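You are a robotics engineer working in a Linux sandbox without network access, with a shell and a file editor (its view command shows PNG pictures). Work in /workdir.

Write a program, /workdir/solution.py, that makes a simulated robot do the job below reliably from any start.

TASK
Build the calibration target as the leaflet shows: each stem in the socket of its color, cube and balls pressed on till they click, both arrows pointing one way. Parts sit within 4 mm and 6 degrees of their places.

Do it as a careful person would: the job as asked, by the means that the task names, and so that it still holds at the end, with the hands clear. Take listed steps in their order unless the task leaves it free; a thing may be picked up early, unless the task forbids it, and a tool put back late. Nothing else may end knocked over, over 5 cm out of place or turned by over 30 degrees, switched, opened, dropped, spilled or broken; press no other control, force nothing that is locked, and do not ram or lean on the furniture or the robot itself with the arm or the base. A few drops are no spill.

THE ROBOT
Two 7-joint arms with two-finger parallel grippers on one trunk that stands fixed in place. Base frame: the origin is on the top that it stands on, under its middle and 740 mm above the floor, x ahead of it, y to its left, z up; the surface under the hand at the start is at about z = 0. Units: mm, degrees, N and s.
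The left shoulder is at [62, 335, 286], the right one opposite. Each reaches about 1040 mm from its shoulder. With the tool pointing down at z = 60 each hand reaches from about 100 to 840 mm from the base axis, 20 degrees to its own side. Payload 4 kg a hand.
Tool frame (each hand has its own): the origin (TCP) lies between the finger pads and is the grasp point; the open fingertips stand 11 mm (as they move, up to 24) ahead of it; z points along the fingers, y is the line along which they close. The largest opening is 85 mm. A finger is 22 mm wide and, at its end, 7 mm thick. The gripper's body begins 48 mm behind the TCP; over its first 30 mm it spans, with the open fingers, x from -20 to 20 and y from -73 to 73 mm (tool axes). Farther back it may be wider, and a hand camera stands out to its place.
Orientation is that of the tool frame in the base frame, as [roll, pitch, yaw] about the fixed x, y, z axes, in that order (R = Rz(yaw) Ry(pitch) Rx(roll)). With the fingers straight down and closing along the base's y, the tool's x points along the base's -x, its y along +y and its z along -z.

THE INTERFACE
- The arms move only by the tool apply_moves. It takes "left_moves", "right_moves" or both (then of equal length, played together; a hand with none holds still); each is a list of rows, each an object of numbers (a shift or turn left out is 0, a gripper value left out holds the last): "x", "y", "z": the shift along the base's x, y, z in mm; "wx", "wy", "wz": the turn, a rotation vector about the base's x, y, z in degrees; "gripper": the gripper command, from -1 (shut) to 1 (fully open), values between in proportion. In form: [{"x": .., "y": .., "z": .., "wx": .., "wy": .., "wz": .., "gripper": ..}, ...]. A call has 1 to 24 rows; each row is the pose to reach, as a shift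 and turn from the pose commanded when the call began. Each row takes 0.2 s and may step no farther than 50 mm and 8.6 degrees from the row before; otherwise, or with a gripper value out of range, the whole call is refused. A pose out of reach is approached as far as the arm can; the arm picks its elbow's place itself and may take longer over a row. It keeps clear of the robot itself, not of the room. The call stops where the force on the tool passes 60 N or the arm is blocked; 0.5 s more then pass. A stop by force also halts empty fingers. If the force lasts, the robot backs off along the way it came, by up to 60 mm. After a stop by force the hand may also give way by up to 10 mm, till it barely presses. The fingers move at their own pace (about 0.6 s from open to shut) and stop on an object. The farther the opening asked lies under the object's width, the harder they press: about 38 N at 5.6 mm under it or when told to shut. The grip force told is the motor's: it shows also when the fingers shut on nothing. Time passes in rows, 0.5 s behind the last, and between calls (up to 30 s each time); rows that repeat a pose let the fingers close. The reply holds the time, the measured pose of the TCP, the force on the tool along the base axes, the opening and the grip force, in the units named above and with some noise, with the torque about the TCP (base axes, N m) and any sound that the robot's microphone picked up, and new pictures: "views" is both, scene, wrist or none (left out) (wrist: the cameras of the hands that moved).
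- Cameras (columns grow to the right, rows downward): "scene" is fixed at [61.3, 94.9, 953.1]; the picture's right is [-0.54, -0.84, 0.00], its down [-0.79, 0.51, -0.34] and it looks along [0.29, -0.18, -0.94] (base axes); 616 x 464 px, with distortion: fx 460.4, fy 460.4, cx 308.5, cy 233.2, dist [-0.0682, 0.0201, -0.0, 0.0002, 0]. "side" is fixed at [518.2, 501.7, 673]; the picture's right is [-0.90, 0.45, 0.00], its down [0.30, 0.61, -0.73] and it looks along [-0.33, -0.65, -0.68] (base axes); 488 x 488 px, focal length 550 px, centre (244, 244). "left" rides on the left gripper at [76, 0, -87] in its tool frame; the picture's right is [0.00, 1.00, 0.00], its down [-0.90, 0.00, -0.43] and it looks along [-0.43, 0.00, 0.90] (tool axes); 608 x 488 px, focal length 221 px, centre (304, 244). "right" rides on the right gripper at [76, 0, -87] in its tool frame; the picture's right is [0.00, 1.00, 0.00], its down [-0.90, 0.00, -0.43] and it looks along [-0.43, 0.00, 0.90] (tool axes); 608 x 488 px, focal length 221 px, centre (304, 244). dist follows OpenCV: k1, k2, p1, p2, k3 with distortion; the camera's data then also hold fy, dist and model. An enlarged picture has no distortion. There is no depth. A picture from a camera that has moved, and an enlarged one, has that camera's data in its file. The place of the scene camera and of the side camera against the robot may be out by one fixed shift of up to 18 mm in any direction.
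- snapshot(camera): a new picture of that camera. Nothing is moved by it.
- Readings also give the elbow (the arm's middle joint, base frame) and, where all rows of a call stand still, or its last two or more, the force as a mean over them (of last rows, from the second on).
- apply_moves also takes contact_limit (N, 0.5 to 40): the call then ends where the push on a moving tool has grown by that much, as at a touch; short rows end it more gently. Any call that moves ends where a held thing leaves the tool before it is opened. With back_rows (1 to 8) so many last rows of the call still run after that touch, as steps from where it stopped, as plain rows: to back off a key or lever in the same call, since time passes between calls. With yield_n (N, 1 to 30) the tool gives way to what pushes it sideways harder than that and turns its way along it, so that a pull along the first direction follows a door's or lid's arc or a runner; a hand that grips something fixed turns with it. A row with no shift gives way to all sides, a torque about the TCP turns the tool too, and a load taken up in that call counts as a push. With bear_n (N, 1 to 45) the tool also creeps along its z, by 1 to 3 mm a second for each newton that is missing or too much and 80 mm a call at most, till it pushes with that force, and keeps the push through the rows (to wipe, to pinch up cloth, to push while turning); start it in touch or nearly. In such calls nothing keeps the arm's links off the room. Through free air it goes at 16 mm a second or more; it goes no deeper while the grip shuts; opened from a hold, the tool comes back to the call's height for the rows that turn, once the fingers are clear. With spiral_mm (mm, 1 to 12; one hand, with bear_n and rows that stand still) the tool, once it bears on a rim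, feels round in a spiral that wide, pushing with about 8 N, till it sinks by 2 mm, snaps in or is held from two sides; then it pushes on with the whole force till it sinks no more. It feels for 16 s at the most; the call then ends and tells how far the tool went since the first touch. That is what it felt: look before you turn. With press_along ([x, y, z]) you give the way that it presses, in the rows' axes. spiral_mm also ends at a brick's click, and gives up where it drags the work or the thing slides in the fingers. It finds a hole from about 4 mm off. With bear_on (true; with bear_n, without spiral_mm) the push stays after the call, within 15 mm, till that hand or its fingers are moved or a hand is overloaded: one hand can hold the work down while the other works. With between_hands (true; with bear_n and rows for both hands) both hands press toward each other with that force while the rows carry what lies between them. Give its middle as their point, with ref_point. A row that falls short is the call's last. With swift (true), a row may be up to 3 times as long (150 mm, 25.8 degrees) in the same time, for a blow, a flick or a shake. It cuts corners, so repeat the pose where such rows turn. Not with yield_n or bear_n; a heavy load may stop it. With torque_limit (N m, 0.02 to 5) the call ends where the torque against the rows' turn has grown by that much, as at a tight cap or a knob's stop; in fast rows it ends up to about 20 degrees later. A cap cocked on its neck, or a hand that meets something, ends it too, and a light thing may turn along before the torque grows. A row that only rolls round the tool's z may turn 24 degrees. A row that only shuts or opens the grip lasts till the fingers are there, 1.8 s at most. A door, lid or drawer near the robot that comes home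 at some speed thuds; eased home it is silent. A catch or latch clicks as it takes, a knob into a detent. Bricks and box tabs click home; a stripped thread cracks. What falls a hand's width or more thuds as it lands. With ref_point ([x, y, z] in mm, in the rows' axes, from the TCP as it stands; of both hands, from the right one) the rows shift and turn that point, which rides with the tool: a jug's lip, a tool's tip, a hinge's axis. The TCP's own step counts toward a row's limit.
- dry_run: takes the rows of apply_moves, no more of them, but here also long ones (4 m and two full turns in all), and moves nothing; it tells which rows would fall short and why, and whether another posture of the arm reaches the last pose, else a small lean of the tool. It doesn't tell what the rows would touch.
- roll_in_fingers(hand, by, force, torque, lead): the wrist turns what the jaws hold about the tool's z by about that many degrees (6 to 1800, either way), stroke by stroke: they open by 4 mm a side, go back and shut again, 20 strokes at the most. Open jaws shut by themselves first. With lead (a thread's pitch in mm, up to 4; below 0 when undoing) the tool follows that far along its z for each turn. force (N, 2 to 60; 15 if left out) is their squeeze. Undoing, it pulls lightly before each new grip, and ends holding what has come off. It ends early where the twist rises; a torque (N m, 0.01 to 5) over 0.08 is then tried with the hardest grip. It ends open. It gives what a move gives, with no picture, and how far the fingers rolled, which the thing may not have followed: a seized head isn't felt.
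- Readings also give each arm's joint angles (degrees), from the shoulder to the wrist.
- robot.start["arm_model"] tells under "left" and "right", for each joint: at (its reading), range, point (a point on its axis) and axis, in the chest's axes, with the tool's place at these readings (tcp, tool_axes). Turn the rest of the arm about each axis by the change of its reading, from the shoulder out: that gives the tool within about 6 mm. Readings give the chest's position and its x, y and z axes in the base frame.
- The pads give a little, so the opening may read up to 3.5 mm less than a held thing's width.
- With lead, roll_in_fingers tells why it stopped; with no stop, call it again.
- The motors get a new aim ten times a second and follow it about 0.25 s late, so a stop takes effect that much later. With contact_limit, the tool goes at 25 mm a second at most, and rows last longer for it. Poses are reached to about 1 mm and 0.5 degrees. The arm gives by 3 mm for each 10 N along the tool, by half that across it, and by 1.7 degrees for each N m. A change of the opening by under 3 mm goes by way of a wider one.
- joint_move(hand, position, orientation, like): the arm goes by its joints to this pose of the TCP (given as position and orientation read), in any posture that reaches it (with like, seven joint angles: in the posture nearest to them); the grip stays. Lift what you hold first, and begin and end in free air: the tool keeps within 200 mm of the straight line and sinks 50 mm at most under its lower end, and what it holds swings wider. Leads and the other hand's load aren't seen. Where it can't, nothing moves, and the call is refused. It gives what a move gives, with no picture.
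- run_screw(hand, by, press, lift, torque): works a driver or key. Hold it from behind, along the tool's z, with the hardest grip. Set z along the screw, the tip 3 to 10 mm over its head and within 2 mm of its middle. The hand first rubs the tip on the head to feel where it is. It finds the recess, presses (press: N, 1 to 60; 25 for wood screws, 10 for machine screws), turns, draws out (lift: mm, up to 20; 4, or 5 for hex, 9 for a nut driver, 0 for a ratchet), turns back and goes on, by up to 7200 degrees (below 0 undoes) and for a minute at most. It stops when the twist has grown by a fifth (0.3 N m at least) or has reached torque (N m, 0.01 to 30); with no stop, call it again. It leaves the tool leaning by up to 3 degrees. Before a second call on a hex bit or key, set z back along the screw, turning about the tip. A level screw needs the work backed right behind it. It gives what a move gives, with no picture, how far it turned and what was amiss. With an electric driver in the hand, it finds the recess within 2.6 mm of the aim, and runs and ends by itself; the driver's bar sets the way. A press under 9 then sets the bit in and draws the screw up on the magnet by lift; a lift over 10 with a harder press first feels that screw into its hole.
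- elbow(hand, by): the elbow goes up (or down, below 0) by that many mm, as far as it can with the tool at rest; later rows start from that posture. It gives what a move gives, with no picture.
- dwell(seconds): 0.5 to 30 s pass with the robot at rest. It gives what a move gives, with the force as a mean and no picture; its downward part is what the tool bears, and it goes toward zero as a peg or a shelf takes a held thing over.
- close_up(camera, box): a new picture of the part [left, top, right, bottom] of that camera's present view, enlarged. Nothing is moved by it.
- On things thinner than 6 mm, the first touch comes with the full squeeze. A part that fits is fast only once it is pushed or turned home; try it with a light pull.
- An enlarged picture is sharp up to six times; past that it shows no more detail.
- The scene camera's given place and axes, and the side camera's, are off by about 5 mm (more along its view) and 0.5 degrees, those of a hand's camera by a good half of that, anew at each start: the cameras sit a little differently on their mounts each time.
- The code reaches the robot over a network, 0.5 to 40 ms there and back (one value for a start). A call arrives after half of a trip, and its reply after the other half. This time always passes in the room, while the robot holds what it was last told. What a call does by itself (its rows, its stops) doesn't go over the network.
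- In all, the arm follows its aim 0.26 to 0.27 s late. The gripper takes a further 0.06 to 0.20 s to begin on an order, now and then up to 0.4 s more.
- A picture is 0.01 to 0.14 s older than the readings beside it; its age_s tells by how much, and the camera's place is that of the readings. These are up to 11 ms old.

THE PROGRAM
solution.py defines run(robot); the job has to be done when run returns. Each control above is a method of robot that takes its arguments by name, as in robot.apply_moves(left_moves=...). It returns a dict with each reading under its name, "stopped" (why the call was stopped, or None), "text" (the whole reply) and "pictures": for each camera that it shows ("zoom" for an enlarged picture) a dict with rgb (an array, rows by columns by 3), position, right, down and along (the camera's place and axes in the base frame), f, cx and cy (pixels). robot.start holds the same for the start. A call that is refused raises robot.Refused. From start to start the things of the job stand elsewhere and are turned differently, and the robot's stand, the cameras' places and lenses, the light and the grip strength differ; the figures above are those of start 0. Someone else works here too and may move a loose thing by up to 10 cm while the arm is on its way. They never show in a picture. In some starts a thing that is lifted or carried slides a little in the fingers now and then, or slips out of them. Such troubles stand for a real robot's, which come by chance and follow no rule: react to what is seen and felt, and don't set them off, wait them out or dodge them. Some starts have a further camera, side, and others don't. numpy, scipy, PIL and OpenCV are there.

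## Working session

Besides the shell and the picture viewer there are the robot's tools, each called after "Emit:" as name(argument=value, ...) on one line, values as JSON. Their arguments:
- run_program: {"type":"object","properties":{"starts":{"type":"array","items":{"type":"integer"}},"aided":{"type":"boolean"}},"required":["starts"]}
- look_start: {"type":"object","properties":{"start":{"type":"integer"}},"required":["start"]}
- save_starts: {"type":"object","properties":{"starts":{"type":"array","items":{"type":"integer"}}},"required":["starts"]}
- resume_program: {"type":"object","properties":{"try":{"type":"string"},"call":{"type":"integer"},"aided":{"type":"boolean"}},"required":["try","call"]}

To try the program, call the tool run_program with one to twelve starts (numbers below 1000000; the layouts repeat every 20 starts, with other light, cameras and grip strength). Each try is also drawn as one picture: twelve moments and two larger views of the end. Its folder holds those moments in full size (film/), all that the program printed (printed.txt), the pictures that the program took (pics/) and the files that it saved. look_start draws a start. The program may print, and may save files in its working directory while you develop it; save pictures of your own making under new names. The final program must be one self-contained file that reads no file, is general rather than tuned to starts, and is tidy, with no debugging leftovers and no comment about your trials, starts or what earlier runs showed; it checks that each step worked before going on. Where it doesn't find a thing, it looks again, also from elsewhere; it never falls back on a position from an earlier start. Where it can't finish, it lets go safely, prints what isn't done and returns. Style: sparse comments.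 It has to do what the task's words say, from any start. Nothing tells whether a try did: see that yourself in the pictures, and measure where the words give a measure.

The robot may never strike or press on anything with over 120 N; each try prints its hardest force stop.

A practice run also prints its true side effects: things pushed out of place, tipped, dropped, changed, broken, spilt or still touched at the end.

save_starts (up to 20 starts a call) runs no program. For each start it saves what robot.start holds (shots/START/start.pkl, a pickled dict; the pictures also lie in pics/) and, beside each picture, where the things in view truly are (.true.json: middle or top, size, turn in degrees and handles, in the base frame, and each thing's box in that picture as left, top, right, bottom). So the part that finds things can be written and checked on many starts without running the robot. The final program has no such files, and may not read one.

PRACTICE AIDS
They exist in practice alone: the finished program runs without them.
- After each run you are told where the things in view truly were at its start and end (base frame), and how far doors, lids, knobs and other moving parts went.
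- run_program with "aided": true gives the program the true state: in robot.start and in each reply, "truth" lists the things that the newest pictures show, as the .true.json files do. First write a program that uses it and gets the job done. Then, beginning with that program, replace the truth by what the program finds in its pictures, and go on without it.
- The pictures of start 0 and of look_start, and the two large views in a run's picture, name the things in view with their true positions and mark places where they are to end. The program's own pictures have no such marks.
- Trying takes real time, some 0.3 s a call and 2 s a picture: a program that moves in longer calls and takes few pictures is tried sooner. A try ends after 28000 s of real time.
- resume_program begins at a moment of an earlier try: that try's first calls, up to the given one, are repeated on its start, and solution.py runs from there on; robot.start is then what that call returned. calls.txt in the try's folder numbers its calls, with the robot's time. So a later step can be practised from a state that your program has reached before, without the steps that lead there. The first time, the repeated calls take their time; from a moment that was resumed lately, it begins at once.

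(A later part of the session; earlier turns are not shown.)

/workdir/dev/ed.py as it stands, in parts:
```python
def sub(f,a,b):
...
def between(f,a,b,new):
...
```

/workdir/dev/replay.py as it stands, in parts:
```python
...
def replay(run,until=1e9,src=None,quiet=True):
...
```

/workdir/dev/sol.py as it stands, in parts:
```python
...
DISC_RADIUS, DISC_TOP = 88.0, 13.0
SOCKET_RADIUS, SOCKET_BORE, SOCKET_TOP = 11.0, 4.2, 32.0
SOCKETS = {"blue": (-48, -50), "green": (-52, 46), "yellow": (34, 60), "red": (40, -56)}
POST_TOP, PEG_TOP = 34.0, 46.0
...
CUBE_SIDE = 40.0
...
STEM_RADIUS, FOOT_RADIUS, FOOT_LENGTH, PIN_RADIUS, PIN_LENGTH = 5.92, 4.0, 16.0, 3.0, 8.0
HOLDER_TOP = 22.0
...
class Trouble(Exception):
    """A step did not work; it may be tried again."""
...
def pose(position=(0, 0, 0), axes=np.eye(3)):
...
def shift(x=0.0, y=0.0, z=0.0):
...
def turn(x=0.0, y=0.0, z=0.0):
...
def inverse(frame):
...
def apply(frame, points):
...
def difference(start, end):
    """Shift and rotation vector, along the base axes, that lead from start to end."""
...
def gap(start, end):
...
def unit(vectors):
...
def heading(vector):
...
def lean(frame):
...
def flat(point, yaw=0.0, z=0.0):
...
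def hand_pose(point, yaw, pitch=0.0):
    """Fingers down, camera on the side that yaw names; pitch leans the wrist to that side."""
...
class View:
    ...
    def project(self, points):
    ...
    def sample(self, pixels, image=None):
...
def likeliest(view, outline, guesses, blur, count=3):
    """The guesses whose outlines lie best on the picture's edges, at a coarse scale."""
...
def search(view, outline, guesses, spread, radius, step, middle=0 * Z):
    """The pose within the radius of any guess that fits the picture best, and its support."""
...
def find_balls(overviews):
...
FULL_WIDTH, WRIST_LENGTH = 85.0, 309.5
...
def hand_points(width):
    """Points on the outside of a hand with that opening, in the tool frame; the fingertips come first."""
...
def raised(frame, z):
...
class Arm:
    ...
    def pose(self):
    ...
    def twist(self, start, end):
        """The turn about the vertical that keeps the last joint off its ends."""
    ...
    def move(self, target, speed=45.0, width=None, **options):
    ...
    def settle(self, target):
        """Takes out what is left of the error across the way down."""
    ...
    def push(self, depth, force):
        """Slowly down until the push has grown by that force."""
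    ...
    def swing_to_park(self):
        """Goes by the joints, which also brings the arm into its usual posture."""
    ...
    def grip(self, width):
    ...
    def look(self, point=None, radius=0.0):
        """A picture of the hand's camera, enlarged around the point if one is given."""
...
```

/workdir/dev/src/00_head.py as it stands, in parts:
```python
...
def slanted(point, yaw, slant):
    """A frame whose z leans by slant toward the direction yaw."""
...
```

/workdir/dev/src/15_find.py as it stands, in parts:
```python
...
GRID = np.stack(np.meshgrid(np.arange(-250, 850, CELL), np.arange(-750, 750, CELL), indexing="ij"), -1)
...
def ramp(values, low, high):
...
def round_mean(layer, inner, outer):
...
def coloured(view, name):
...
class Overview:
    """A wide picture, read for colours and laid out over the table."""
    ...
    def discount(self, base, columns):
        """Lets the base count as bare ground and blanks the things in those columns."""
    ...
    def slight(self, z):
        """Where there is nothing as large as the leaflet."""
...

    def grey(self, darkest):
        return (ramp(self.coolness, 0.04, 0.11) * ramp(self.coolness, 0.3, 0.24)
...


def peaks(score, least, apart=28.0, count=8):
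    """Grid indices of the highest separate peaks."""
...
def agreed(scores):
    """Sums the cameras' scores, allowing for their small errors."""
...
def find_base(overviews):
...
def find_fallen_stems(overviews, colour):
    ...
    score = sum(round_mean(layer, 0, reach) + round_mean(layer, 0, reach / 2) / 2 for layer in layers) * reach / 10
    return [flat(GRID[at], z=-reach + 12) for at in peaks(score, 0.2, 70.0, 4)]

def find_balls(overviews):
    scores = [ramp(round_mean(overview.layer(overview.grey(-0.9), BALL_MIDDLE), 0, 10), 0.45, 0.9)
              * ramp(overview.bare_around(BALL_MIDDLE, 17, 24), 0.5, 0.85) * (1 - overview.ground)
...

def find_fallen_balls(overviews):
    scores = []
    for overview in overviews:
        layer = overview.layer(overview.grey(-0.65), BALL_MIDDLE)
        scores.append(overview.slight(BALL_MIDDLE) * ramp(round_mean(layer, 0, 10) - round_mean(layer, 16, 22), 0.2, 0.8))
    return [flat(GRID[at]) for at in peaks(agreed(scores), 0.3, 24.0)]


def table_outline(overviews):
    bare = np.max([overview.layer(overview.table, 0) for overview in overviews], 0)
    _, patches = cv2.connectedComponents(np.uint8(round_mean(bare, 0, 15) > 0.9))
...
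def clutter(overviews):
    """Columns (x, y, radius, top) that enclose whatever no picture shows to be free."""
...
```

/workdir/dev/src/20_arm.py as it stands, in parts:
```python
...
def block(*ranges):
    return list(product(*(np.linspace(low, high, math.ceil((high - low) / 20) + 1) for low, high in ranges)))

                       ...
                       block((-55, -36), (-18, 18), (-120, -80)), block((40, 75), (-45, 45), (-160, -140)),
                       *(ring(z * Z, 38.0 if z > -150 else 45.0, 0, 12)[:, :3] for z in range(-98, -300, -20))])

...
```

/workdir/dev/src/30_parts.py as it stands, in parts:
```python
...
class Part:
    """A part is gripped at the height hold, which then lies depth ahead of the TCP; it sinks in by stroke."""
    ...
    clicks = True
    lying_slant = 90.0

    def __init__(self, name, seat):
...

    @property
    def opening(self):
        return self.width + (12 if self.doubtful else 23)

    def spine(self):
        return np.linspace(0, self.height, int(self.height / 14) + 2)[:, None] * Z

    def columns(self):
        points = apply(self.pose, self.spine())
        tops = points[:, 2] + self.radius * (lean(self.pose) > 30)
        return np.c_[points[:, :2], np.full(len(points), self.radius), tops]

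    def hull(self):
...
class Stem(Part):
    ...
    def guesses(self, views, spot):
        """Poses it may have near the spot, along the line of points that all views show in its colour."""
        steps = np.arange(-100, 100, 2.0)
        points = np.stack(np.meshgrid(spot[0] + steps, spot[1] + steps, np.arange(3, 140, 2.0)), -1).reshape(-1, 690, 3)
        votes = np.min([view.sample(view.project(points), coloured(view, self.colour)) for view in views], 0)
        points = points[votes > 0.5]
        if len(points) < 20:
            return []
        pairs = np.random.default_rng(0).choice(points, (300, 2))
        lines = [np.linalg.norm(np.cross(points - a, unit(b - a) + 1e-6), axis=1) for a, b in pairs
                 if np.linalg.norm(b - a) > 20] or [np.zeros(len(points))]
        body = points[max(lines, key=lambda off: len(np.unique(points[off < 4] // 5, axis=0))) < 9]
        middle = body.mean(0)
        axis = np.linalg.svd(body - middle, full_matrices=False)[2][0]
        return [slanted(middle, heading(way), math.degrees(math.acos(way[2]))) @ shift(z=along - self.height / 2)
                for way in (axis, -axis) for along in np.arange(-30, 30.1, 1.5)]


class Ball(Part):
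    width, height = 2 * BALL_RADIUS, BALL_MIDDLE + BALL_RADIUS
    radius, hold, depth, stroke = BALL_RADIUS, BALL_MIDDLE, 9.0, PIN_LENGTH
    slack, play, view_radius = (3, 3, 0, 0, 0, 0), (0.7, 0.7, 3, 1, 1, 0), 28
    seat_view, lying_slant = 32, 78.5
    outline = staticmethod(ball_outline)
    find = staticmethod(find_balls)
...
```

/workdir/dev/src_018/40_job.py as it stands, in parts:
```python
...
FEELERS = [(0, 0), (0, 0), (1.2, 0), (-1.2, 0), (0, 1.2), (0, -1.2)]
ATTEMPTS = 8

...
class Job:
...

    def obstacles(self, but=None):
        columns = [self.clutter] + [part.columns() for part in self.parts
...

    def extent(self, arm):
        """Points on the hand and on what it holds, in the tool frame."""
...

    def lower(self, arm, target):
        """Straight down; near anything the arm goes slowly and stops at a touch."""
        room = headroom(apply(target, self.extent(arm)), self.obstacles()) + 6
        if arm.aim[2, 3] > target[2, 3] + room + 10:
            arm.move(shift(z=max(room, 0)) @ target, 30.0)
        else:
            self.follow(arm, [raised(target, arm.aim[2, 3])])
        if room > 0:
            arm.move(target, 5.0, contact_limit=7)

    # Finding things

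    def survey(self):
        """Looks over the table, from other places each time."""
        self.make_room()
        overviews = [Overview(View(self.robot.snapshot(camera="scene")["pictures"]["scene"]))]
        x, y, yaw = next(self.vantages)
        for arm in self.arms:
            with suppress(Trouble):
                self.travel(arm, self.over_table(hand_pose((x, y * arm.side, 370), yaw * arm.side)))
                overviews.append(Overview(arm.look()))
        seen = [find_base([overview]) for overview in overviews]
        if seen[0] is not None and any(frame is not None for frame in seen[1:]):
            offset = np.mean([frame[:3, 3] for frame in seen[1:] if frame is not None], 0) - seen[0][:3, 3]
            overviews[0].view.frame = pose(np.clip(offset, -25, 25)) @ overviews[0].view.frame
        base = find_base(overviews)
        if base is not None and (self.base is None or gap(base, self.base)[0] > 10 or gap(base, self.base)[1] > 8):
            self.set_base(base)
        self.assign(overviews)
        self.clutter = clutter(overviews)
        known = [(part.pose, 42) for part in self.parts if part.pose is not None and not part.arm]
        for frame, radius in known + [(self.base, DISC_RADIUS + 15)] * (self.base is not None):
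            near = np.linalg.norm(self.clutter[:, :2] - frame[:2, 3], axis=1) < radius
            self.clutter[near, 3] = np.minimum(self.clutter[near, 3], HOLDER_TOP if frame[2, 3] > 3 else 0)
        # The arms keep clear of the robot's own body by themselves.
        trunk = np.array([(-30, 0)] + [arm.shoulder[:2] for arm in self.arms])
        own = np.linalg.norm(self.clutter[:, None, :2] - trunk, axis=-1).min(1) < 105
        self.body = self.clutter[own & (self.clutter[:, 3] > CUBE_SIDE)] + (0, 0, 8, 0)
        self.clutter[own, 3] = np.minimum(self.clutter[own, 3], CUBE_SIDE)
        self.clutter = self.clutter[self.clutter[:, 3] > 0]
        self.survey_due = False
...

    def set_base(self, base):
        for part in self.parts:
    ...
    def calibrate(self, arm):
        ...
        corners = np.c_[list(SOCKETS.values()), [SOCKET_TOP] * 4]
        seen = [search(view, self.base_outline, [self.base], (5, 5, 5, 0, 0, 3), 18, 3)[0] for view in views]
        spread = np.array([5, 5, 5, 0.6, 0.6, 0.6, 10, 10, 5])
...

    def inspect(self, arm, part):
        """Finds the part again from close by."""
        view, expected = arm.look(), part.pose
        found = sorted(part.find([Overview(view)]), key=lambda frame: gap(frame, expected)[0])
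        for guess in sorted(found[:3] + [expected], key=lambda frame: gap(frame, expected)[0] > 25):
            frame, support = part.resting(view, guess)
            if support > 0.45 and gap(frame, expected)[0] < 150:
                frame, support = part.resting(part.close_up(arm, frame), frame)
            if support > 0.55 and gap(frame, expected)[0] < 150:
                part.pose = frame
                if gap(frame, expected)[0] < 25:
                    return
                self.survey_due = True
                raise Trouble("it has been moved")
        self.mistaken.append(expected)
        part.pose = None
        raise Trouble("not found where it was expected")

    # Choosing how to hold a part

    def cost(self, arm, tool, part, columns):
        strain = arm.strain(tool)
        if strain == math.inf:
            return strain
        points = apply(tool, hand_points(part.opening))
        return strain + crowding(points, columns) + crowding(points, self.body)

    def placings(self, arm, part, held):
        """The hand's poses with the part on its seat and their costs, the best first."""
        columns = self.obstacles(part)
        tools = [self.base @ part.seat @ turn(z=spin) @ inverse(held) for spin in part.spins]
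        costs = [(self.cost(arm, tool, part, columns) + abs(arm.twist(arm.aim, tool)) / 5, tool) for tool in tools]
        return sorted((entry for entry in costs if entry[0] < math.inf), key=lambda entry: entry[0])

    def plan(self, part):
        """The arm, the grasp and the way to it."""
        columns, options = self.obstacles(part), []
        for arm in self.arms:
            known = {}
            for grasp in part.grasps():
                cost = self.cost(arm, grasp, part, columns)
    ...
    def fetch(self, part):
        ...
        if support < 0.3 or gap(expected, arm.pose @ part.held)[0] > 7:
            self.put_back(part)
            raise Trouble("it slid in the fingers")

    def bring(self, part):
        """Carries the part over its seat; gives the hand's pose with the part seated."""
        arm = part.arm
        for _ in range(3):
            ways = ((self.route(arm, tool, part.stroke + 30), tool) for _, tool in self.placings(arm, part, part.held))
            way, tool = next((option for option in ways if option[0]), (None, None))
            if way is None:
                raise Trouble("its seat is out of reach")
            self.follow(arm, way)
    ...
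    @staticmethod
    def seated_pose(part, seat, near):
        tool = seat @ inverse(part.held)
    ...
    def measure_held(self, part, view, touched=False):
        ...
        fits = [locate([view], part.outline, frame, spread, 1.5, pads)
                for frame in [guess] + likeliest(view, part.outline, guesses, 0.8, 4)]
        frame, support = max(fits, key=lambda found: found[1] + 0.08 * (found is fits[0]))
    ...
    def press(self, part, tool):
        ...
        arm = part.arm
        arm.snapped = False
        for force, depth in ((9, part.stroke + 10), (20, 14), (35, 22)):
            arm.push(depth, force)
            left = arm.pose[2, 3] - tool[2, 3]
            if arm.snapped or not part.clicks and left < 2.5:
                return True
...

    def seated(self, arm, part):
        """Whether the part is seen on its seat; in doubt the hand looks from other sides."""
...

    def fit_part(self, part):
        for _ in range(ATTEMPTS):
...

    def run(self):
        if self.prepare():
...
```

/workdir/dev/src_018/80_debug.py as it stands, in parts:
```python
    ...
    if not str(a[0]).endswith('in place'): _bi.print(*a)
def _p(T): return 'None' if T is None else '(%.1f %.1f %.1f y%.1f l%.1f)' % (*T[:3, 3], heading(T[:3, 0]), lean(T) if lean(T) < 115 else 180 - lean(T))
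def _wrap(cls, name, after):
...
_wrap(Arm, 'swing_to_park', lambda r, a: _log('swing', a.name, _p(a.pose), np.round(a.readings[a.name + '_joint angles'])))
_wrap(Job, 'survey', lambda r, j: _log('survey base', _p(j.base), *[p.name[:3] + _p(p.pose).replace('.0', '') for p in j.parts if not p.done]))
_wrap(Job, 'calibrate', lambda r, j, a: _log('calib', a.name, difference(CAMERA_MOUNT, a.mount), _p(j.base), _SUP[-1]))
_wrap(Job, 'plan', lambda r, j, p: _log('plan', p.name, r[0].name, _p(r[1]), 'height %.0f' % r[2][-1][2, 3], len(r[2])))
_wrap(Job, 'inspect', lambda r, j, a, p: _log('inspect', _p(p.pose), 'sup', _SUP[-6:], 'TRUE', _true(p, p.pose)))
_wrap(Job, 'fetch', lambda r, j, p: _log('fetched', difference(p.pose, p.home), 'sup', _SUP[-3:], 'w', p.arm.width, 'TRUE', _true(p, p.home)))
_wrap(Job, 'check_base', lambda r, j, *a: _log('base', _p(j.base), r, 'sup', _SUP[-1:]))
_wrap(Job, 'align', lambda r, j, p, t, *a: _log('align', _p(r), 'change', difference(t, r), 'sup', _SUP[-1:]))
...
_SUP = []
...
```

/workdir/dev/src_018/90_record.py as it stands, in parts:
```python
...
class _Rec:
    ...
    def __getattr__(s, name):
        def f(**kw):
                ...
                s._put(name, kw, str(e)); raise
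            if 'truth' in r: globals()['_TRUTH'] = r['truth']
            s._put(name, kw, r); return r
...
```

```bash
cd /workdir/dev; python3 - <<'E'
from ed import *
sub('15_find.py','''    return [flat(GRID[at], z=-reach + 12) for at in peaks(score, 0.2, 70.0, 4)]''',
'''    return [slanted((*GRID[at], 12), 0, 90) @ shift(z=-reach) for at in peaks(score, 0.2, 70.0, 4)]''')
between('30_parts.py','        steps = np.arange(-100, 100, 2.0)','class Ball(Part)','''        steps = np.arange(-100, 100, 2.0)
        points = np.stack(np.meshgrid(spot[0] + steps, spot[1] + steps, np.arange(-8, 140, 2.0)), -1)
        points = points.reshape(len(steps) ** 2, -1, 3)
        votes = np.min([view.sample(view.project(points), coloured(view, self.colour)) for view in views], 0)
        points = points[votes > 0.5]
        if len(points) < 20:
            return []
        pairs = np.random.default_rng(0).choice(points, (200, 2))
        lines = [np.linalg.norm(np.cross(points - a, unit(b - a + 1e-6)), axis=1) for a, b in pairs]
        body = points[max(lines, key=lambda off: (off < 4).sum()) < 13]
        middle = body.mean(0)
        axis = np.linalg.svd(body - middle, full_matrices=False)[2][0]
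        rough = [slanted(middle, heading(axis), math.degrees(math.acos(axis[2])))]
        rough += [slanted((*middle[:2], floor + STEM_RADIUS), heading(axis), 90) for floor in FLOORS]
        frame, _ = search(views, self.shown, [frame @ shift(z=-self.height / 2) for frame in rough],
                          (3, 3, 5, 5, 5, 5), 3, 3, self.height / 2 * Z)
        middle, axis = apply(frame, self.height / 2 * Z), frame[:3, 2]
        return [slanted(middle, heading(way), math.degrees(math.acos(way[2]))) @ shift(z=along - self.height / 2)
                for way in (axis, -axis) for along in np.arange(-30, 30.1, 1.5)]


''')
f='40_job.py'
sub(f,'ATTEMPTS = 8','ATTEMPTS = 12')
between(f,'    def lower(self, arm, target):','    def set_base(self','''    def lower(self, arm, target):
        """Straight down; near anything the arm goes slowly and stops at a touch."""
        room = headroom(apply(target, self.extent(arm)), self.obstacles()) + 6
        if arm.aim[2, 3] > target[2, 3] + room + 10:
            arm.move(shift(z=max(room, 0)) @ target, 30.0)
        else:
            self.follow(arm, [raised(target, arm.aim[2, 3])])
        if room > 0:
            arm.move(target, 5.0, contact_limit=7)

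    # Finding things

    def survey(self, wanted=None):
        """Looks over the table, from other places each time."""
        self.make_room()
        overviews = [Overview(View(self.robot.snapshot(camera="scene")["pictures"]["scene"]))]
        x, y, yaw = next(self.vantages)
        for arm in self.arms:
            with suppress(Trouble):
                self.travel(arm, self.over_table(hand_pose((x, y * arm.side, 370), yaw * arm.side)))
                overviews.append(Overview(arm.look()))
        seen = [find_base([overview]) for overview in overviews]
        if seen[0] is not None and any(frame is not None for frame in seen[1:]):
            offset = np.mean([frame[:3, 3] for frame in seen[1:] if frame is not None], 0) - seen[0][:3, 3]
            overviews[0].view.frame = pose(np.clip(offset, -25, 25)) @ overviews[0].view.frame
        base = find_base(overviews)
        if base is not None and (self.base is None or gap(base, self.base)[0] > 10 or gap(base, self.base)[1] > 8):
            self.set_base(base)
        if self.base is None:
            raise Trouble("the base is not seen")
        built = np.vstack([self.base_columns()[1:]] + [part.columns() for part in self.parts if part.done])
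        for overview in overviews:
            overview.discount(self.base, built)
        self.assign(overviews, wanted)
        self.map_clutter(overviews)
        self.survey_due = False

    def assign(self, overviews, wanted):
        """Gives each loose part a place; the wanted one is also sought as if it had fallen."""
        loose = [part for part in self.parts if not part.done and not part.arm]
        for part in loose:
            part.pose = None
        for part in loose:
            taken = [other.pose for other in loose if other.pose is not None]
            found = [(frame, False) for frame in part.find(overviews)]
            if part is wanted:
                found += [(frame, True) for frame in part.find_fallen(overviews)
                          if cv2.pointPolygonTest(self.table, part.middle(frame)[:2].tolist(), False) > 0]
            found = [entry for entry in found if all(gap(entry[0], other)[0] > 20 for other in taken)]
            part.pose, part.doubtful = min(found, default=(None, False), key=lambda entry: sum(
                np.hypot(*(part.middle(entry[0]) - spot)[:2]) < 25 for spot in self.mistaken))

    def map_clutter(self, overviews):
        columns = clutter(overviews)
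        known = [(part.pose, 42) for part in self.parts if part.pose is not None and not (part.arm or part.doubtful)]
        for frame, radius in known + [(self.base, DISC_RADIUS + 15)]:
            near = np.linalg.norm(columns[:, :2] - frame[:2, 3], axis=1) < radius
            columns[near, 3] = np.minimum(columns[near, 3], HOLDER_TOP if 3 < frame[2, 3] < 10 else 0)
        # The arms keep clear of the robot's own body by themselves.
        trunk = np.array([(-30, 0)] + [arm.shoulder[:2] for arm in self.arms])
        own = np.linalg.norm(columns[:, None, :2] - trunk, axis=-1).min(1) < 105
        self.body = columns[own & (columns[:, 3] > CUBE_SIDE)] + (0, 0, 8, 0)
        columns[own, 3] = np.minimum(columns[own, 3], CUBE_SIDE)
        self.clutter = columns[columns[:, 3] > 0]

    def give_up_place(self, part, why):
        self.mistaken.append(part.middle(part.pose))
        part.pose = None
        raise Trouble(why)

''')
between(f,'    def obstacles(self','    def extent(','''    def base_columns(self):
        """The disc, the peg and the sockets."""
        x, y = self.base[:2, 3]
        sockets = [(*apply(self.base, (*at, 0))[:2], SOCKET_RADIUS, SOCKET_TOP) for at in SOCKETS.values()]
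        return np.array([(x, y, DISC_RADIUS, DISC_TOP), (x, y, 10, PEG_TOP), *sockets])

    def obstacles(self, but=None):
        columns = [part.columns() for part in self.parts if part is not but and part.pose is not None and not part.arm]
        return np.vstack([self.clutter, *columns] + ([] if self.base is None else [self.base_columns()]))

''')
sub(f,'seen = [search(view, self.base_outline','seen = [search([view], self.base_outline')
between(f,'    def inspect(self, arm, part):','    def seated_pose(','''    def inspect(self, arm, part):
        """Finds an upright part again from close by."""
        view, expected = arm.look(), part.pose
        overview = Overview(view)
        overview.discount(self.base, self.base_columns()[1:])
        found = sorted(part.find([overview]), key=lambda frame: gap(frame, expected)[0])
        for guess in sorted(found[:3] + [expected], key=lambda frame: gap(frame, expected)[0] > 25):
            frame, support = part.resting(view, guess)
            if support > 0.45 and gap(frame, expected)[0] < 150:
                frame, support = part.resting(part.close_up(arm, frame), frame)
            if support > 0.72 and gap(frame, expected)[0] < 25:
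                part.pose = frame
                return
            if support > 0.72 and gap(frame, expected)[0] < 150:
                self.give_up_place(part, "it is not where it was")
        part.doubtful = True
        raise Trouble("it is not seen standing where it was expected")

    def examine(self, part):
        """Finds how a part lies, from looks all round it."""
        spot, views = part.middle(part.pose), []
        above = np.array([max(spot[0], 150), spot[1], spot[2] + 120])
        arm = min(self.arms, key=lambda arm: abs(np.linalg.norm(above[:2] - arm.shoulder[:2]) - 440))
        for wind in (-115, 0, 115, 60, -60):
            if len(views) < 3:
                with suppress(Trouble):
                    tool = hand_pose(above, heading(above - arm.shoulder) + wind, 10) @ shift(x=30)
                    self.travel(arm, raised(tool, self.safe_height(arm, hand_points(FULL_WIDTH), tool, tool)))
                    if arm.width < FULL_WIDTH - 5:
                        arm.grip(FULL_WIDTH)
                    views.append(arm.look(spot, 0.5 * part.height + 35))
        guesses = part.guesses(views, spot) if views else []
        fits = [locate(views, part.outline, guess, (2, 2, 2, 4, 4, 4), 2.0, pose(apply(guess, part.hold * Z)))
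                for guess in (likeliest(views, part.outline, guesses, 1.0, 6) if guesses else [])]
        frame, support = max(fits, key=lambda found: found[1], default=(None, 0))
        if support < part.least_support:
            self.give_up_place(part, "it is not where it was expected")
        part.pose = frame
        own = np.hypot(*(self.clutter[:, None, :2] - part.columns()[:, :2]).T).min(0) < part.radius + 16
        self.clutter = self.clutter[~own | (self.clutter[:, 3] > part.columns()[:, 3].max() + 50)]

    # Choosing how to hold a part

    def cost(self, arm, tool, part, columns, strict):
        """With strict, the hand must be well clear of everything."""
        strain = arm.strain(tool)
        if strain == math.inf:
            return strain
        points = apply(tool, hand_points(part.opening))
        depth = intrusion(points, columns)
        if strict and (depth[:8].max() > 0 or depth[8:].max() > -6):
            return math.inf
        return strain + crowding(np.maximum(depth, intrusion(points, self.body)))

    def placings(self, arm, part, held, goal, strict=False):
        """The hand's poses with the part at the goal and their costs, the best first."""
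        columns, costs = self.obstacles(part), []
        for spin in part.spins if lean(goal) < UPRIGHT else range(0, 360, 90):
            tool = goal @ turn(z=spin) @ inverse(held)
            camera_low = max(0.0, -tool[2, 0]) * (lean(goal) < UPRIGHT)
            costs.append((self.cost(arm, tool, part, columns, strict) + abs(arm.twist(arm.aim, tool)) / 5
                          + 400 * camera_low ** 2, tool))
        return sorted((entry for entry in costs if entry[0] < math.inf), key=lambda entry: entry[0])

    def options(self, part, frames, goal, strict):
        """Cost, arm, grasp, placings and frame for taking the part from any of the frames to the goal."""
        columns, options, loosely = self.obstacles(part), [], lean(goal) > UPRIGHT
        for arm in self.arms:
            known = {}
            for frame in frames:
                for grasp in part.grasps(frame, loosely):
                    cost, held = self.cost(arm, grasp, part, columns, strict), inverse(grasp) @ frame
                    if cost == math.inf:
                        continue
                    key = tuple(np.round(held[:3, 2] if len(part.spins) > 1 and not loosely else held.ravel(), 1))
                    if key not in known:
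                        known[key] = self.placings(arm, part, held, goal, strict)
                    if known[key]:
                        cost += known[key][0][0] + max(abs(arm.twist(arm.aim, grasp)), gap(arm.aim, grasp)[1]) / 3
                        cost += 60 * arm.parked + 2000 * alike(arm, grasp, part.failed_grasps)
                        options.append((cost, arm, grasp, known[key], frame))
        return sorted(options, key=lambda option: option[0])

    def stopovers(self, part):
        """Free places to lay a part, turned so that it can be stood up from there."""
        columns, middle = self.obstacles(part), part.middle(part.pose)
        frames = [part.lying((x, y), yaw) for x, y, yaw in product(range(170, 520, 60), range(-360, 361, 60), range(0, 360, 45))
                  if math.hypot(x - middle[0], y - middle[1]) > 50]
        free = [frame for frame in frames if headroom(apply(shift(z=4) @ frame, part.spine()), columns, 50.0) < 0]
        options = self.options(part, free, self.base @ part.seat, True)
        options.sort(key=lambda option: option[0] + gap(option[4], part.pose)[0] / 2)
        return list({round(heading(option[4][:3, 2])): option[4] for option in options[:100][::-1]}.values())[::-1]

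    def goals(self, part):
        """Where a part may go next, and whether the hand must be well clear for that."""
        upright = lean(part.pose) < UPRIGHT
        yield self.base @ part.seat, not upright
        if not upright:
            for strict, stopover in product((True, False), self.stopovers(part)):
                yield stopover, strict
            yield self.base @ part.seat, False

    def plan(self, part):
        """The arm, the grasp, the way to it and where the part then goes."""
        for goal, strict in self.goals(part):
            blocked = []
            for _, arm, grasp, placings, _ in self.options(part, [part.pose], goal, strict):
                if not alike(arm, grasp, blocked + part.failed_grasps * strict):
                    self.make_room(arm)
                    way, held = self.route(arm, grasp, 65.0), inverse(grasp) @ part.pose
                    loaded = np.vstack([hand_points(part.width), apply(held, part.hull())])
                    for _, tool in placings[:6:2] if way else []:
                        if self.route(arm, tool, part.stroke + 30, way + [grasp], loaded):
                            return arm, grasp, way, tool @ held
                    blocked.append((arm, grasp))
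        self.give_up_place(part, "it is out of reach")

    # Taking and fitting a part

    def approach(self, part):
        """Brings an open hand round the part, once a look from above it has confirmed the plan."""
        watched = []
        for _ in range(5):
            arm, grasp, way, goal = self.plan(part)
            confirmed = alike(arm, grasp, watched[-1:])
            try:
                if not confirmed:
                    self.follow(arm, way, part.opening)
                    if abs(arm.width - part.opening) > 4:
                        arm.grip(part.opening)
                if confirmed or part.doubtful or len(watched) > 2 and arm is watched[-1][0]:
                    self.lower(arm, grasp)
                    arm.settle(grasp)
                    return arm, goal
                room = headroom(apply(grasp, self.extent(arm)), self.obstacles(), 25.0)
                self.follow(arm, [shift(z=max(65.0, room + 22)) @ grasp])
            except Trouble:
                part.failed_grasps.append((arm, grasp))
                raise
            self.inspect(arm, part)
            watched.append((arm, grasp))
        raise Trouble("no grasp suits it")

    def fetch(self, part):
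        """Grips the part and lifts it; one that lies awkwardly is only moved to a better place."""
        arm, goal = self.approach(part)
        loosely = lean(goal) > UPRIGHT
        arm.grip(0)
        if not -4 < arm.width - part.width < (9 if loosely else 2.5):
            part.failed_grasps.append((arm, arm.pose))
            raise Trouble(f"the fingers closed to {arm.width:.0f} mm")
        if loosely:
            part.take(arm, part.pose, goal)
            arm.move(shift(z=25) @ arm.aim, 10.0)
            self.put_down(part)
            return
        frame, support = locate([part.close_up(arm, part.pose)], part.shown, part.pose, part.give, 1.5,
                                pose(apply(part.pose, part.hold * Z)))
        if support < 0.3:
            part.failed_grasps.append((arm, arm.pose))
            raise Trouble("it does not lie right between the fingers")
        part.take(arm, frame, frame)
        if self.on_seat(part):
            return
        arm.move(shift(z=25) @ arm.aim, 10.0)
        self.check_hold(part)
        expected = arm.pose @ part.held
        support = self.measure_held(part, part.close_up(arm, shift(z=-8) @ expected))
        if support < 0.3 or gap(expected, arm.pose @ part.held)[0] > 7:
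            self.put_down(part)
            raise Trouble("it slid in the fingers")

    def on_seat(self, part):
        frame = part.arm.pose @ part.held
        distance, angle = gap(frame, self.base @ part.seat)
        return distance < 5 and (lean(frame) if len(part.spins) > 1 else angle) < 5

    def bring(self, part):
        """Carries the part over its seat; gives the hand's pose with the part seated."""
        arm = part.arm
        for _ in range(3):
            placings = self.placings(arm, part, part.held, self.base @ part.seat)
            ways = ((self.route(arm, tool, part.stroke + 30), tool) for _, tool in placings)
            way, tool = next((option for option in ways if option[0]), (None, None))
            if way is None:
                part.failed_grasps.append((arm, part.home @ inverse(part.held)))
                self.put_down(part)
                raise Trouble("its seat is out of reach")
            self.follow(arm, way)
            self.check_hold(part)
            if self.check_base(arm):
                return self.seated_pose(part, self.base @ part.seat, tool)
        raise Trouble("the base does not stay in one place")

    @staticmethod
''')
sub(f,'likeliest(view, part.outline, guesses, 0.8, 4)','likeliest([view], part.outline, guesses, 0.8, 4)')
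sub(f,'        arm.snapped = False\n','        arm.sounds.clear()\n')
sub(f,'if arm.snapped or not part.clicks','if arm.sounds and not arm.popped or not part.clicks')
sub(f,'''        arm = part.arm
        tool = self.align(part, self.bring(part))
''','''        arm = part.arm
        if self.on_seat(part) and self.press(part, self.seated_pose(part, self.base @ part.seat, arm.pose)):
            return
        tool = self.align(part, self.bring(part))
        self.check_hold(part)
''')
between(f,'''        self.put_back(part)
        raise Trouble("it does not go in")''','    def seated(self','''        self.put_down(part)
        raise Trouble("it does not go in")

    def check_hold(self, part):
        arm, seat = part.arm, self.base @ part.seat
        if arm.width < 3:
            part.doubtful = np.hypot(*difference(arm.pose @ part.held, seat)[:2]) < 10
            part.arm, part.pose = None, seat if part.doubtful else None
            raise Trouble("it slipped out of the fingers")
        if arm.width < part.gripped - 1.5:
            part.held, part.gripped = inverse(arm.pose) @ shift(z=-22) @ arm.pose @ part.held, 0
            self.put_down(part)
            raise Trouble("it slid to the fingertips")

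    def release(self, part):
        arm = part.arm
        part.pose = arm.pose @ part.held
        arm.grip(part.opening)
        part.arm = None
        arm.move(shift(z=60) @ arm.pose, 20.0)

    def put_down(self, part):
        """Sets a held part down at its home."""
        arm, tool = part.arm, part.home @ inverse(part.held)
        if np.hypot(*difference(arm.pose, tool)[:2]) > 4:
            above = shift(z=part.stroke + 4) @ tool
            self.travel(arm, shift(z=25) @ above)
            self.check_hold(part)
            self.lower(arm, above)
            arm.settle(above)
        arm.push(arm.pose[2, 3] - tool[2, 3] + 25, 5)
        self.release(part)
        part.pose = part.home

''')
between(f,'    def fit_part(self, part):','    def run(self):','''    def let_go(self, part):
        """Frees the hand of a part that cannot be fitted."""
        with suppress(Trouble):
            self.put_down(part)
        if part.arm:
            with suppress(Trouble):
                part.arm.push(part.arm.pose[2, 3], 5)
                self.release(part)

    def fit_part(self, part):
        for _ in range(ATTEMPTS):
            try:
                if part.pose is None or self.survey_due:
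                    self.survey(part)
                if part.pose is None:
                    raise Trouble("it is not seen")
                if not part.arm:
                    if part.doubtful:
                        self.examine(part)
                    self.fetch(part)
                if part.arm:
                    arm = part.arm
                    self.mount(part)
                    self.release(part)
                    part.done = not arm.popped and self.seated(arm, part)
                    part.pose, part.doubtful = self.base @ part.seat, not part.done
                    if not part.done:
                        raise Trouble("it is not seen home on its seat")
                    print(f"{part.name}: in place")
                    return True
            except Trouble as trouble:
                print(f"{part.name}: {trouble}")
                self.recover(part)
        if part.arm:
            self.let_go(part)
        return False

    def prepare(self):
        for arm in self.arms:
            arm.swing_to_park()
        waiting = list(self.arms)
        for _ in range(ATTEMPTS):
            try:
                self.survey()
                while waiting:
                    self.calibrate(waiting[-1])
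                    waiting.pop()
                return True
            except Trouble as trouble:
                print(trouble)
        return False

''')
f='30_parts.py'
sub(f,'''    def spine(self):''','''    @property
    def give(self):
        """How far closing fingers may shift and turn it."""
        return np.minimum(self.slack, 0.6) if lean(self.pose) < UPRIGHT else (0.6, 0.6, 0.2, 0.3, 0.3, 1.0)

    def take(self, arm, frame, home):
        self.arm, self.held, self.gripped, self.home = arm, inverse(arm.pose) @ frame, arm.width, home

    def middle(self, frame):
        return apply(frame, self.height / 2 * Z)

    def spine(self):''')
sub(f,'    lying_slant = 90.0\n','    lying_slant, least_support = 90.0, 0.5\n')
sub(f,'    seat_view, lying_slant = 32, 78.5\n','    seat_view, lying_slant, least_support = 32, 78.5, 0.6\n')
f='80_debug.py'
sub(f,"lambda r, j: _log('survey base'","lambda r, j, *a: _log('survey base'")
sub(f,"p.name[:3] + _p(p.pose)","p.name[:3] + '?' * p.doubtful + _p(p.pose)")
sub(f,"r[2][-1][2, 3], len(r[2])","r[2][-1][2, 3], len(r[2]), 'goal', _p(r[3])")
sub(f,"lambda r, j, p: _log('fetched',","lambda r, j, p: p.arm and _log('fetched',")
sub(f,"_wrap(Job, 'check_base'","_wrap(Job, 'examine', lambda r, j, p: _log('examine', _p(p.pose), 'axis %.0f' % heading(p.pose[:3, 2]), 'sup', _SUP[-6:], 'TRUE', _true(p, p.pose)))\n_wrap(Job, 'check_base'")
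sub(f,"lean(T) if lean(T) < 115 else 180 - lean(T)","lean(T) if lean(T) < 112 else 180 - lean(T)")
E
cat > src/85_drop.py.txt <<'E'

# ---- dev only: drop parts on purpose
_DROP = {'rng': None, 'count': None, 'done': set(), 'job': None}
_take_part = Part.take
def _take2(part, arm, frame, home):
    _take_part(part, arm, frame, home)
    if _DROP['rng'] is None: _DROP['rng'] = np.random.default_rng(int(abs(arm.pose[0, 3]) * 10 + abs(arm.pose[1, 3]) * 1000))
    rng = _DROP['rng']
    if part.name not in _DROP['done'] and rng.random() < 0.5:
        _DROP['count'] = int(rng.choice([0, 0, 1, 2, 2, 2, 3, 4])); _DROP['part'] = part
    _DROP['done'].add(part.name)
Part.take = _take2
_rows = Arm.rows
_play = Arm.play
def _play2(arm, poses, width=None, **options):
    if _DROP['count'] is not None and _DROP['part'].arm is arm and width is None:
        if _DROP['count'] == 0:
            _DROP['count'] = None
            poses = poses[:int(_DROP['rng'].integers(len(poses))) + 1]
            poses = (poses + poses[-1:] * 3)[-24:]
            rows = arm.rows(poses); key = arm.name + '_moves'
            for r in rows[key][-4:-2]: r['gripper'] = 2 * (arm.width + 8) / 85 - 1
            for r in rows[key][-2:]: r['gripper'] = -1
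            arm.take(arm.robot.apply_moves(**rows)); arm.aim = arm.pose
            _log('DROP', _DROP['part'].name, _p(arm.pose), arm.width)
            raise Trouble('(dropped on purpose)')
        _DROP['count'] -= 1
    return _play(arm, poses, width, **options)
Arm.play = _play2
def _run_all(self):
    if self.prepare():
        for part in self.parts:
            if not isinstance(part, Ball) or part.stem.done: self.fit_part(part)
    self.make_room()
    missing = [part.name for part in self.parts if not part.done]
    _bi.print("Not done: " + ", ".join(missing) if missing else "The target is built.")
Job.run = _run_all
def print(*a): _bi.print('[%.0f]' % _NOW[0], *a, file=_LOG, flush=True)
E
cat > build.sh <<'E'
#!/bin/bash
# build.sh [files...]  -> solution.py ; no args = program + debug + recorder ; "drop" = also drops parts ; "final" = program alone
cd /workdir
if [ "$1" = final ]; then cat dev/src/[0-5]*.py > solution.py
elif [ "$1" = drop ]; then cat dev/src/[0-5]*.py dev/src/80_debug.py dev/src/85_drop.py.txt dev/src/90_record.py > solution.py
elif [ $# = 0 ]; then cat dev/src/[0-5]*.py dev/src/80_debug.py dev/src/90_record.py > solution.py
else cat dev/src/[0-5]*.py "$@" dev/src/90_record.py > solution.py; fi
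cat dev/src/[0-5]*.py > dev/sol.py
python3 -m py_compile solution.py
E
./build.sh drop; python3 -m pyflakes sol.py 2>&1 | head; grep -n put_back src/*.py
```

```text
python3.13: No module named pyflakes
```

```bash
cd /workdir/dev; cat > t11.py <<'E'
from replay import *
import sol,time,copy
from viz import *
m=replay('/workdir/runs/013_start7',354)
def conv(v):
    w=sol.View.__new__(sol.View); w.__dict__.update(v.__dict__); return w
class R:
    class Refused(Exception): pass
    start=m.R.start
    def dry_run(s,**k): return {'text':''}
j=sol.Job(R()); j.make_room=lambda *a:None
for a,b in zip(j.arms,m.job.arms): a.readings.update(b.readings); a.aim=b.aim; a.mount=b.mount
j.base=m.job.base
for p in j.parts[:-1]: p.done=True; p.pose=j.base@p.seat
ball=j.parts[-1]
vs=[conv(v) for v in m.VIEWS if 335<v.t<347]; print(len(vs))
ov=[sol.Overview(v) for v in vs]
built=np.vstack([j.base_columns()[1:]]+[p.columns() for p in j.parts if p.done])
for o in ov: o.discount(j.base,built)
print([f[:2,3] for f in sol.find_balls(ov)],[f[:2,3] for f in sol.find_fallen_balls(ov)])
print({c:[f[:2,3] for f in sol.find_fallen_stems(ov,c)] for c in sol.SOCKETS})
j.assign(ov,ball); j.map_clutter(ov); print(ball.pose[:3,3],ball.doubtful)
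z=[conv(v) for v in m.VIEWS if v.t>350][:2]
t=time.time(); g=ball.guesses(z,ball.middle(ball.pose)); print(time.time()-t)
fits=[sol.locate(z,ball.outline,x,(2,2,2,4,4,4),2.0,pose(apply(x,ball.hold*Z))) for x in sol.likeliest(z,ball.outline,g,1.0,6)]
for f,s in fits: print(apply(f,ball.hold*Z),lean(f),heading(f[:3,2]),s)
ball.pose=max(fits,key=lambda f:f[1])[0]; ball.doubtful=True
own = np.hypot(*(j.clutter[:, None, :2] - ball.columns()[:, :2]).T).min(0) < ball.radius + 16
print(j.clutter[own]); j.clutter=j.clutter[~own]
t=time.time(); s=j.stopovers(ball); print(time.time()-t,[(f[:2,3],round(heading(f[:3,2]))) for f in s])
t=time.time(); arm,grasp,way,goal=j.plan(ball); print(time.time()-t,arm.name,grasp[:3,3],heading(grasp[:3,0]),180-lean(grasp),goal[:3,3],lean(goal))
ball.pose=s[0]
t=time.time(); arm,grasp,way,goal=j.plan(ball); print(time.time()-t,arm.name,grasp[:3,3],heading(grasp[:3,0]),180-lean(grasp),goal[:3,3],lean(goal))
ball.pose=flat((300,-200)); ball.doubtful=False
t=time.time(); arm,grasp,way,goal=j.plan(ball); print(time.time()-t,arm.name,grasp[:3,3],heading(grasp[:3,0]),180-lean(grasp),goal[:3,3],lean(goal))
c=j.parts[0]; t=time.time(); print(len(c.guesses(z,np.array([358,10,54.]))),time.time()-t)
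c=j.parts[1]; t=time.time(); print(len(c.guesses(z,np.array([418,-25,54.]))),time.time()-t)
E
python3 t11.py
```

```text
3
[array([457.5, -27.5]), array([245. , 362.5]), array([292.5, 355. ]), array([257.5, 160. ]), array([212.5, 167.5])] [array([457.5, -27.5]), array([345. ,  67.5]), array([287.5, 352.5]), array([250., 360.]), array([255., 165.]), array([217.5, 172.5]), array([ -2.5, -40. ]), array([-5. , 47.5])]
{'blue': [], 'green': [], 'yellow': [], 'red': [array([373.,  60.])]}
[457.5 -27.5   0. ] False
0.6235628128051758
[455.6 -25.9  10. ] 78.2366199067298 100.34961363071902 0.9195979899497487
[455.8 -25.8   8.7] 0.004943637682555206 75.56639496837165 0.8181818181818182
[455.5 -25.9  10.2] 77.49994818458926 100.81014789105146 0.9154228855721394
[455.6 -25.9   9.9] 78.7357731634516 99.5053682550812 0.9195979899497487
[455.6 -25.9  10. ] 117.81122918510113 91.9151498411613 0.6654275092936803
[455.5 -25.9  10.4] 117.21916639988608 95.41494981655927 0.6554307116104869
[]
3.8079142570495605 [(array([ 242.8, -107.2]), -135), (array([ 410. , -161.9]), -90), (array([ 271.9, -180. ]), 0), (array([ 337.2, -192.8]), 45), (array([ 410. , -258.1]), 90), (array([ 337.2, -167.2]), -45), (array([ 308.1, -120. ]), 180), (array([ 362.8, -192.8]), 135)]
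6.605795621871948 right [455.6 -25.9  22.9] 160.34961363071903 8.537736562175269e-07 [ 242.8 -107.2    8.8] 78.50000000000001
0.13564777374267578 left [ 226.5 -123.5   27.6] -135.0 32.99999999999997 [418.1 -25.2 132. ] 0.00024301523674807762
0.44844651222229004 right [ 300.  -200.    27.5] 89.99999999999999 0.0 [418.1 -25.2 132. ] 0.0002430122372080183
24 0.6061363220214844
82 0.2503683567047119
```

```bash
cd /workdir/dev; python3 - <<'E'
from ed import *
f='20_arm.py'
sub(f,'(high - low) / 20) + 1','(high - low) / 14) + 1')
sub(f,'0, 12)[:, :3] for z in range(-98, -300, -20))','0, 18)[:, :3] for z in range(-98, -300, -15))')
f='40_job.py'
between(f,'    def obstacles(self','    def extent(','''    def things(self, but=None):
        columns = [part.columns() for part in self.parts if part is not but and part.pose is not None and not part.arm]
        return np.vstack([np.zeros((0, 4)) if self.base is None else self.base_columns(), *columns])

    def obstacles(self):
        return np.vstack([self.clutter, self.things()])

''')
between(f,'    def cost(self, arm','    def placings(','''    def cost(self, arm, tool, part, things, strict):
        """With strict, the hand must be well clear of everything."""
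        strain = arm.strain(tool)
        if strain == math.inf:
            return strain
        points = apply(tool, hand_points(part.opening))
        known, vague = intrusion(points, things), intrusion(points, self.clutter)
        clash = max(known[:8].max(), known[8:].max() + 6, 0)
        if strict and (clash > 0 or vague.max() > 0):
            return math.inf
        return strain + 400 * clash + crowding(np.max([known, vague, intrusion(points, self.body)], 0))

''')
sub(f,'columns, costs = self.obstacles(part), []','things, costs = self.things(part), []')
sub(f,'self.cost(arm, tool, part, columns, strict) + abs','self.cost(arm, tool, part, things, strict) + abs')
sub(f,'columns, options, loosely = self.obstacles(part), []','things, options, loosely = self.things(part), []')
sub(f,'self.cost(arm, grasp, part, columns, strict)','self.cost(arm, grasp, part, things, strict)')
sub(f,'columns, middle = self.obstacles(part), part.middle','columns, middle = np.vstack([self.clutter, self.things(part)]), part.middle')
f='15_find.py'
between(f,'    def grey(self','def peaks(','''    @property
    def cool(self):
        return ramp(self.coolness, 0.04, 0.11) * ramp(self.coolness, 0.3, 0.24) * self.unexplained


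''')
sub(f,'overview.layer(overview.grey(-0.9), BALL_MIDDLE)','overview.layer(overview.cool * ramp(overview.light, -0.9, -0.6), BALL_MIDDLE)')
between(f,'def find_fallen_balls','def table_outline','''def find_fallen_balls(overviews):
    scores = []
    for overview in overviews:
        layer = overview.layer(overview.cool * np.exp(np.minimum(overview.light, 0)), BALL_MIDDLE)
        around = np.sqrt(np.maximum(round_mean(layer ** 2, 16, 22), 0))
        scores.append(overview.slight(BALL_MIDDLE) * ramp(round_mean(layer, 0, 9) - around, 0.05, 0.45))
    return [flat(GRID[at]) for at in peaks(agreed(scores), 0.3, 24.0)]


''')
f='80_debug.py'
sub(f,"_wrap(Job, 'calibrate'","""_wrap(Job, 'assign', lambda r, j, o, p: p and _log('assign', p.name, 'strict', *[f[:2, 3] for f in p.find(o)], 'fallen', *[p.middle(f)[:2] for f in p.find_fallen(o)], 'TRUE', *[(t['centre'], t['tilt']) for t in _ALL.values() if t['name'] == ('marker ball' if isinstance(p, Ball) else 'code cube' if isinstance(p, Cube) else p.name)]))
_ALL = {}
_wrap(Job, 'calibrate'""")
sub(f,"_wrap(Job, 'assign'","""_sv = Job.survey
def _survey(j, *a):
    _ALL.clear(); return _sv(j, *a)
Job.survey = _survey
_wrap(Job, 'assign'""")
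sub('90_record.py',"if 'truth' in r: globals()['_TRUTH'] = r['truth']","if 'truth' in r: globals()['_TRUTH'] = r['truth']; globals().get('_ALL', {}).update({(t['name'], tuple(np.round(np.array(t['centre']) / 8))): t for t in r['truth']})")
E
./build.sh drop; python3 t11.py
```

```text
3
[array([457.5, -27.5]), array([245. , 362.5]), array([292.5, 355. ]), array([257.5, 160. ]), array([212.5, 167.5])] [array([452.5, -30. ]), array([345. ,  67.5]), array([217.5, 172.5]), array([255., 165.]), array([247.5, 362.5]), array([287.5, 355. ]), array([-7.5, 47.5]), array([ -2.5, -40. ])]
{'blue': [], 'green': [], 'yellow': [], 'red': [array([373.,  60.])]}
[457.5 -27.5   0. ] False
0.608637809753418
[455.6 -25.9  10. ] 78.2366199067298 100.34961363071902 0.9195979899497487
[455.8 -25.8   8.7] 0.004943637682555206 75.56639496837165 0.8181818181818182
[455.5 -25.9  10.2] 77.49994818458926 100.81014789105146 0.9154228855721394
[455.6 -25.9   9.9] 78.7357731634516 99.5053682550812 0.9195979899497487
[455.6 -25.9  10. ] 117.81122918510113 91.9151498411613 0.6654275092936803
[455.5 -25.9  10.4] 117.21916639988608 95.41494981655927 0.6554307116104869
[]
5.717907905578613 [(array([ 410. , -161.9]), -90), (array([ 271.9, -180. ]), 0), (array([ 337.2, -192.8]), 45), (array([ 308.1, -120. ]), 180), (array([ 362.8, -192.8]), 135), (array([ 337.2, -167.2]), -45), (array([ 242.8, -107.2]), -135), (array([ 410. , -258.1]), 90)]
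10.574020385742188 right [458.7 -27.1  25.3] -19.650386369280987 22.0 [ 410.  -161.9    8.8] 78.50000000000001
0.3079235553741455 right [ 410.  -186.4   26.2] -90.00000000000001 45.0 [418.1 -25.2 132. ] 0.00024301673650422366
0.6767706871032715 right [ 300.  -200.    27.5] 89.99999999999999 0.0 [418.1 -25.2 132. ] 0.0002430122372080183
24 0.6026136875152588
82 0.25714683532714844
```

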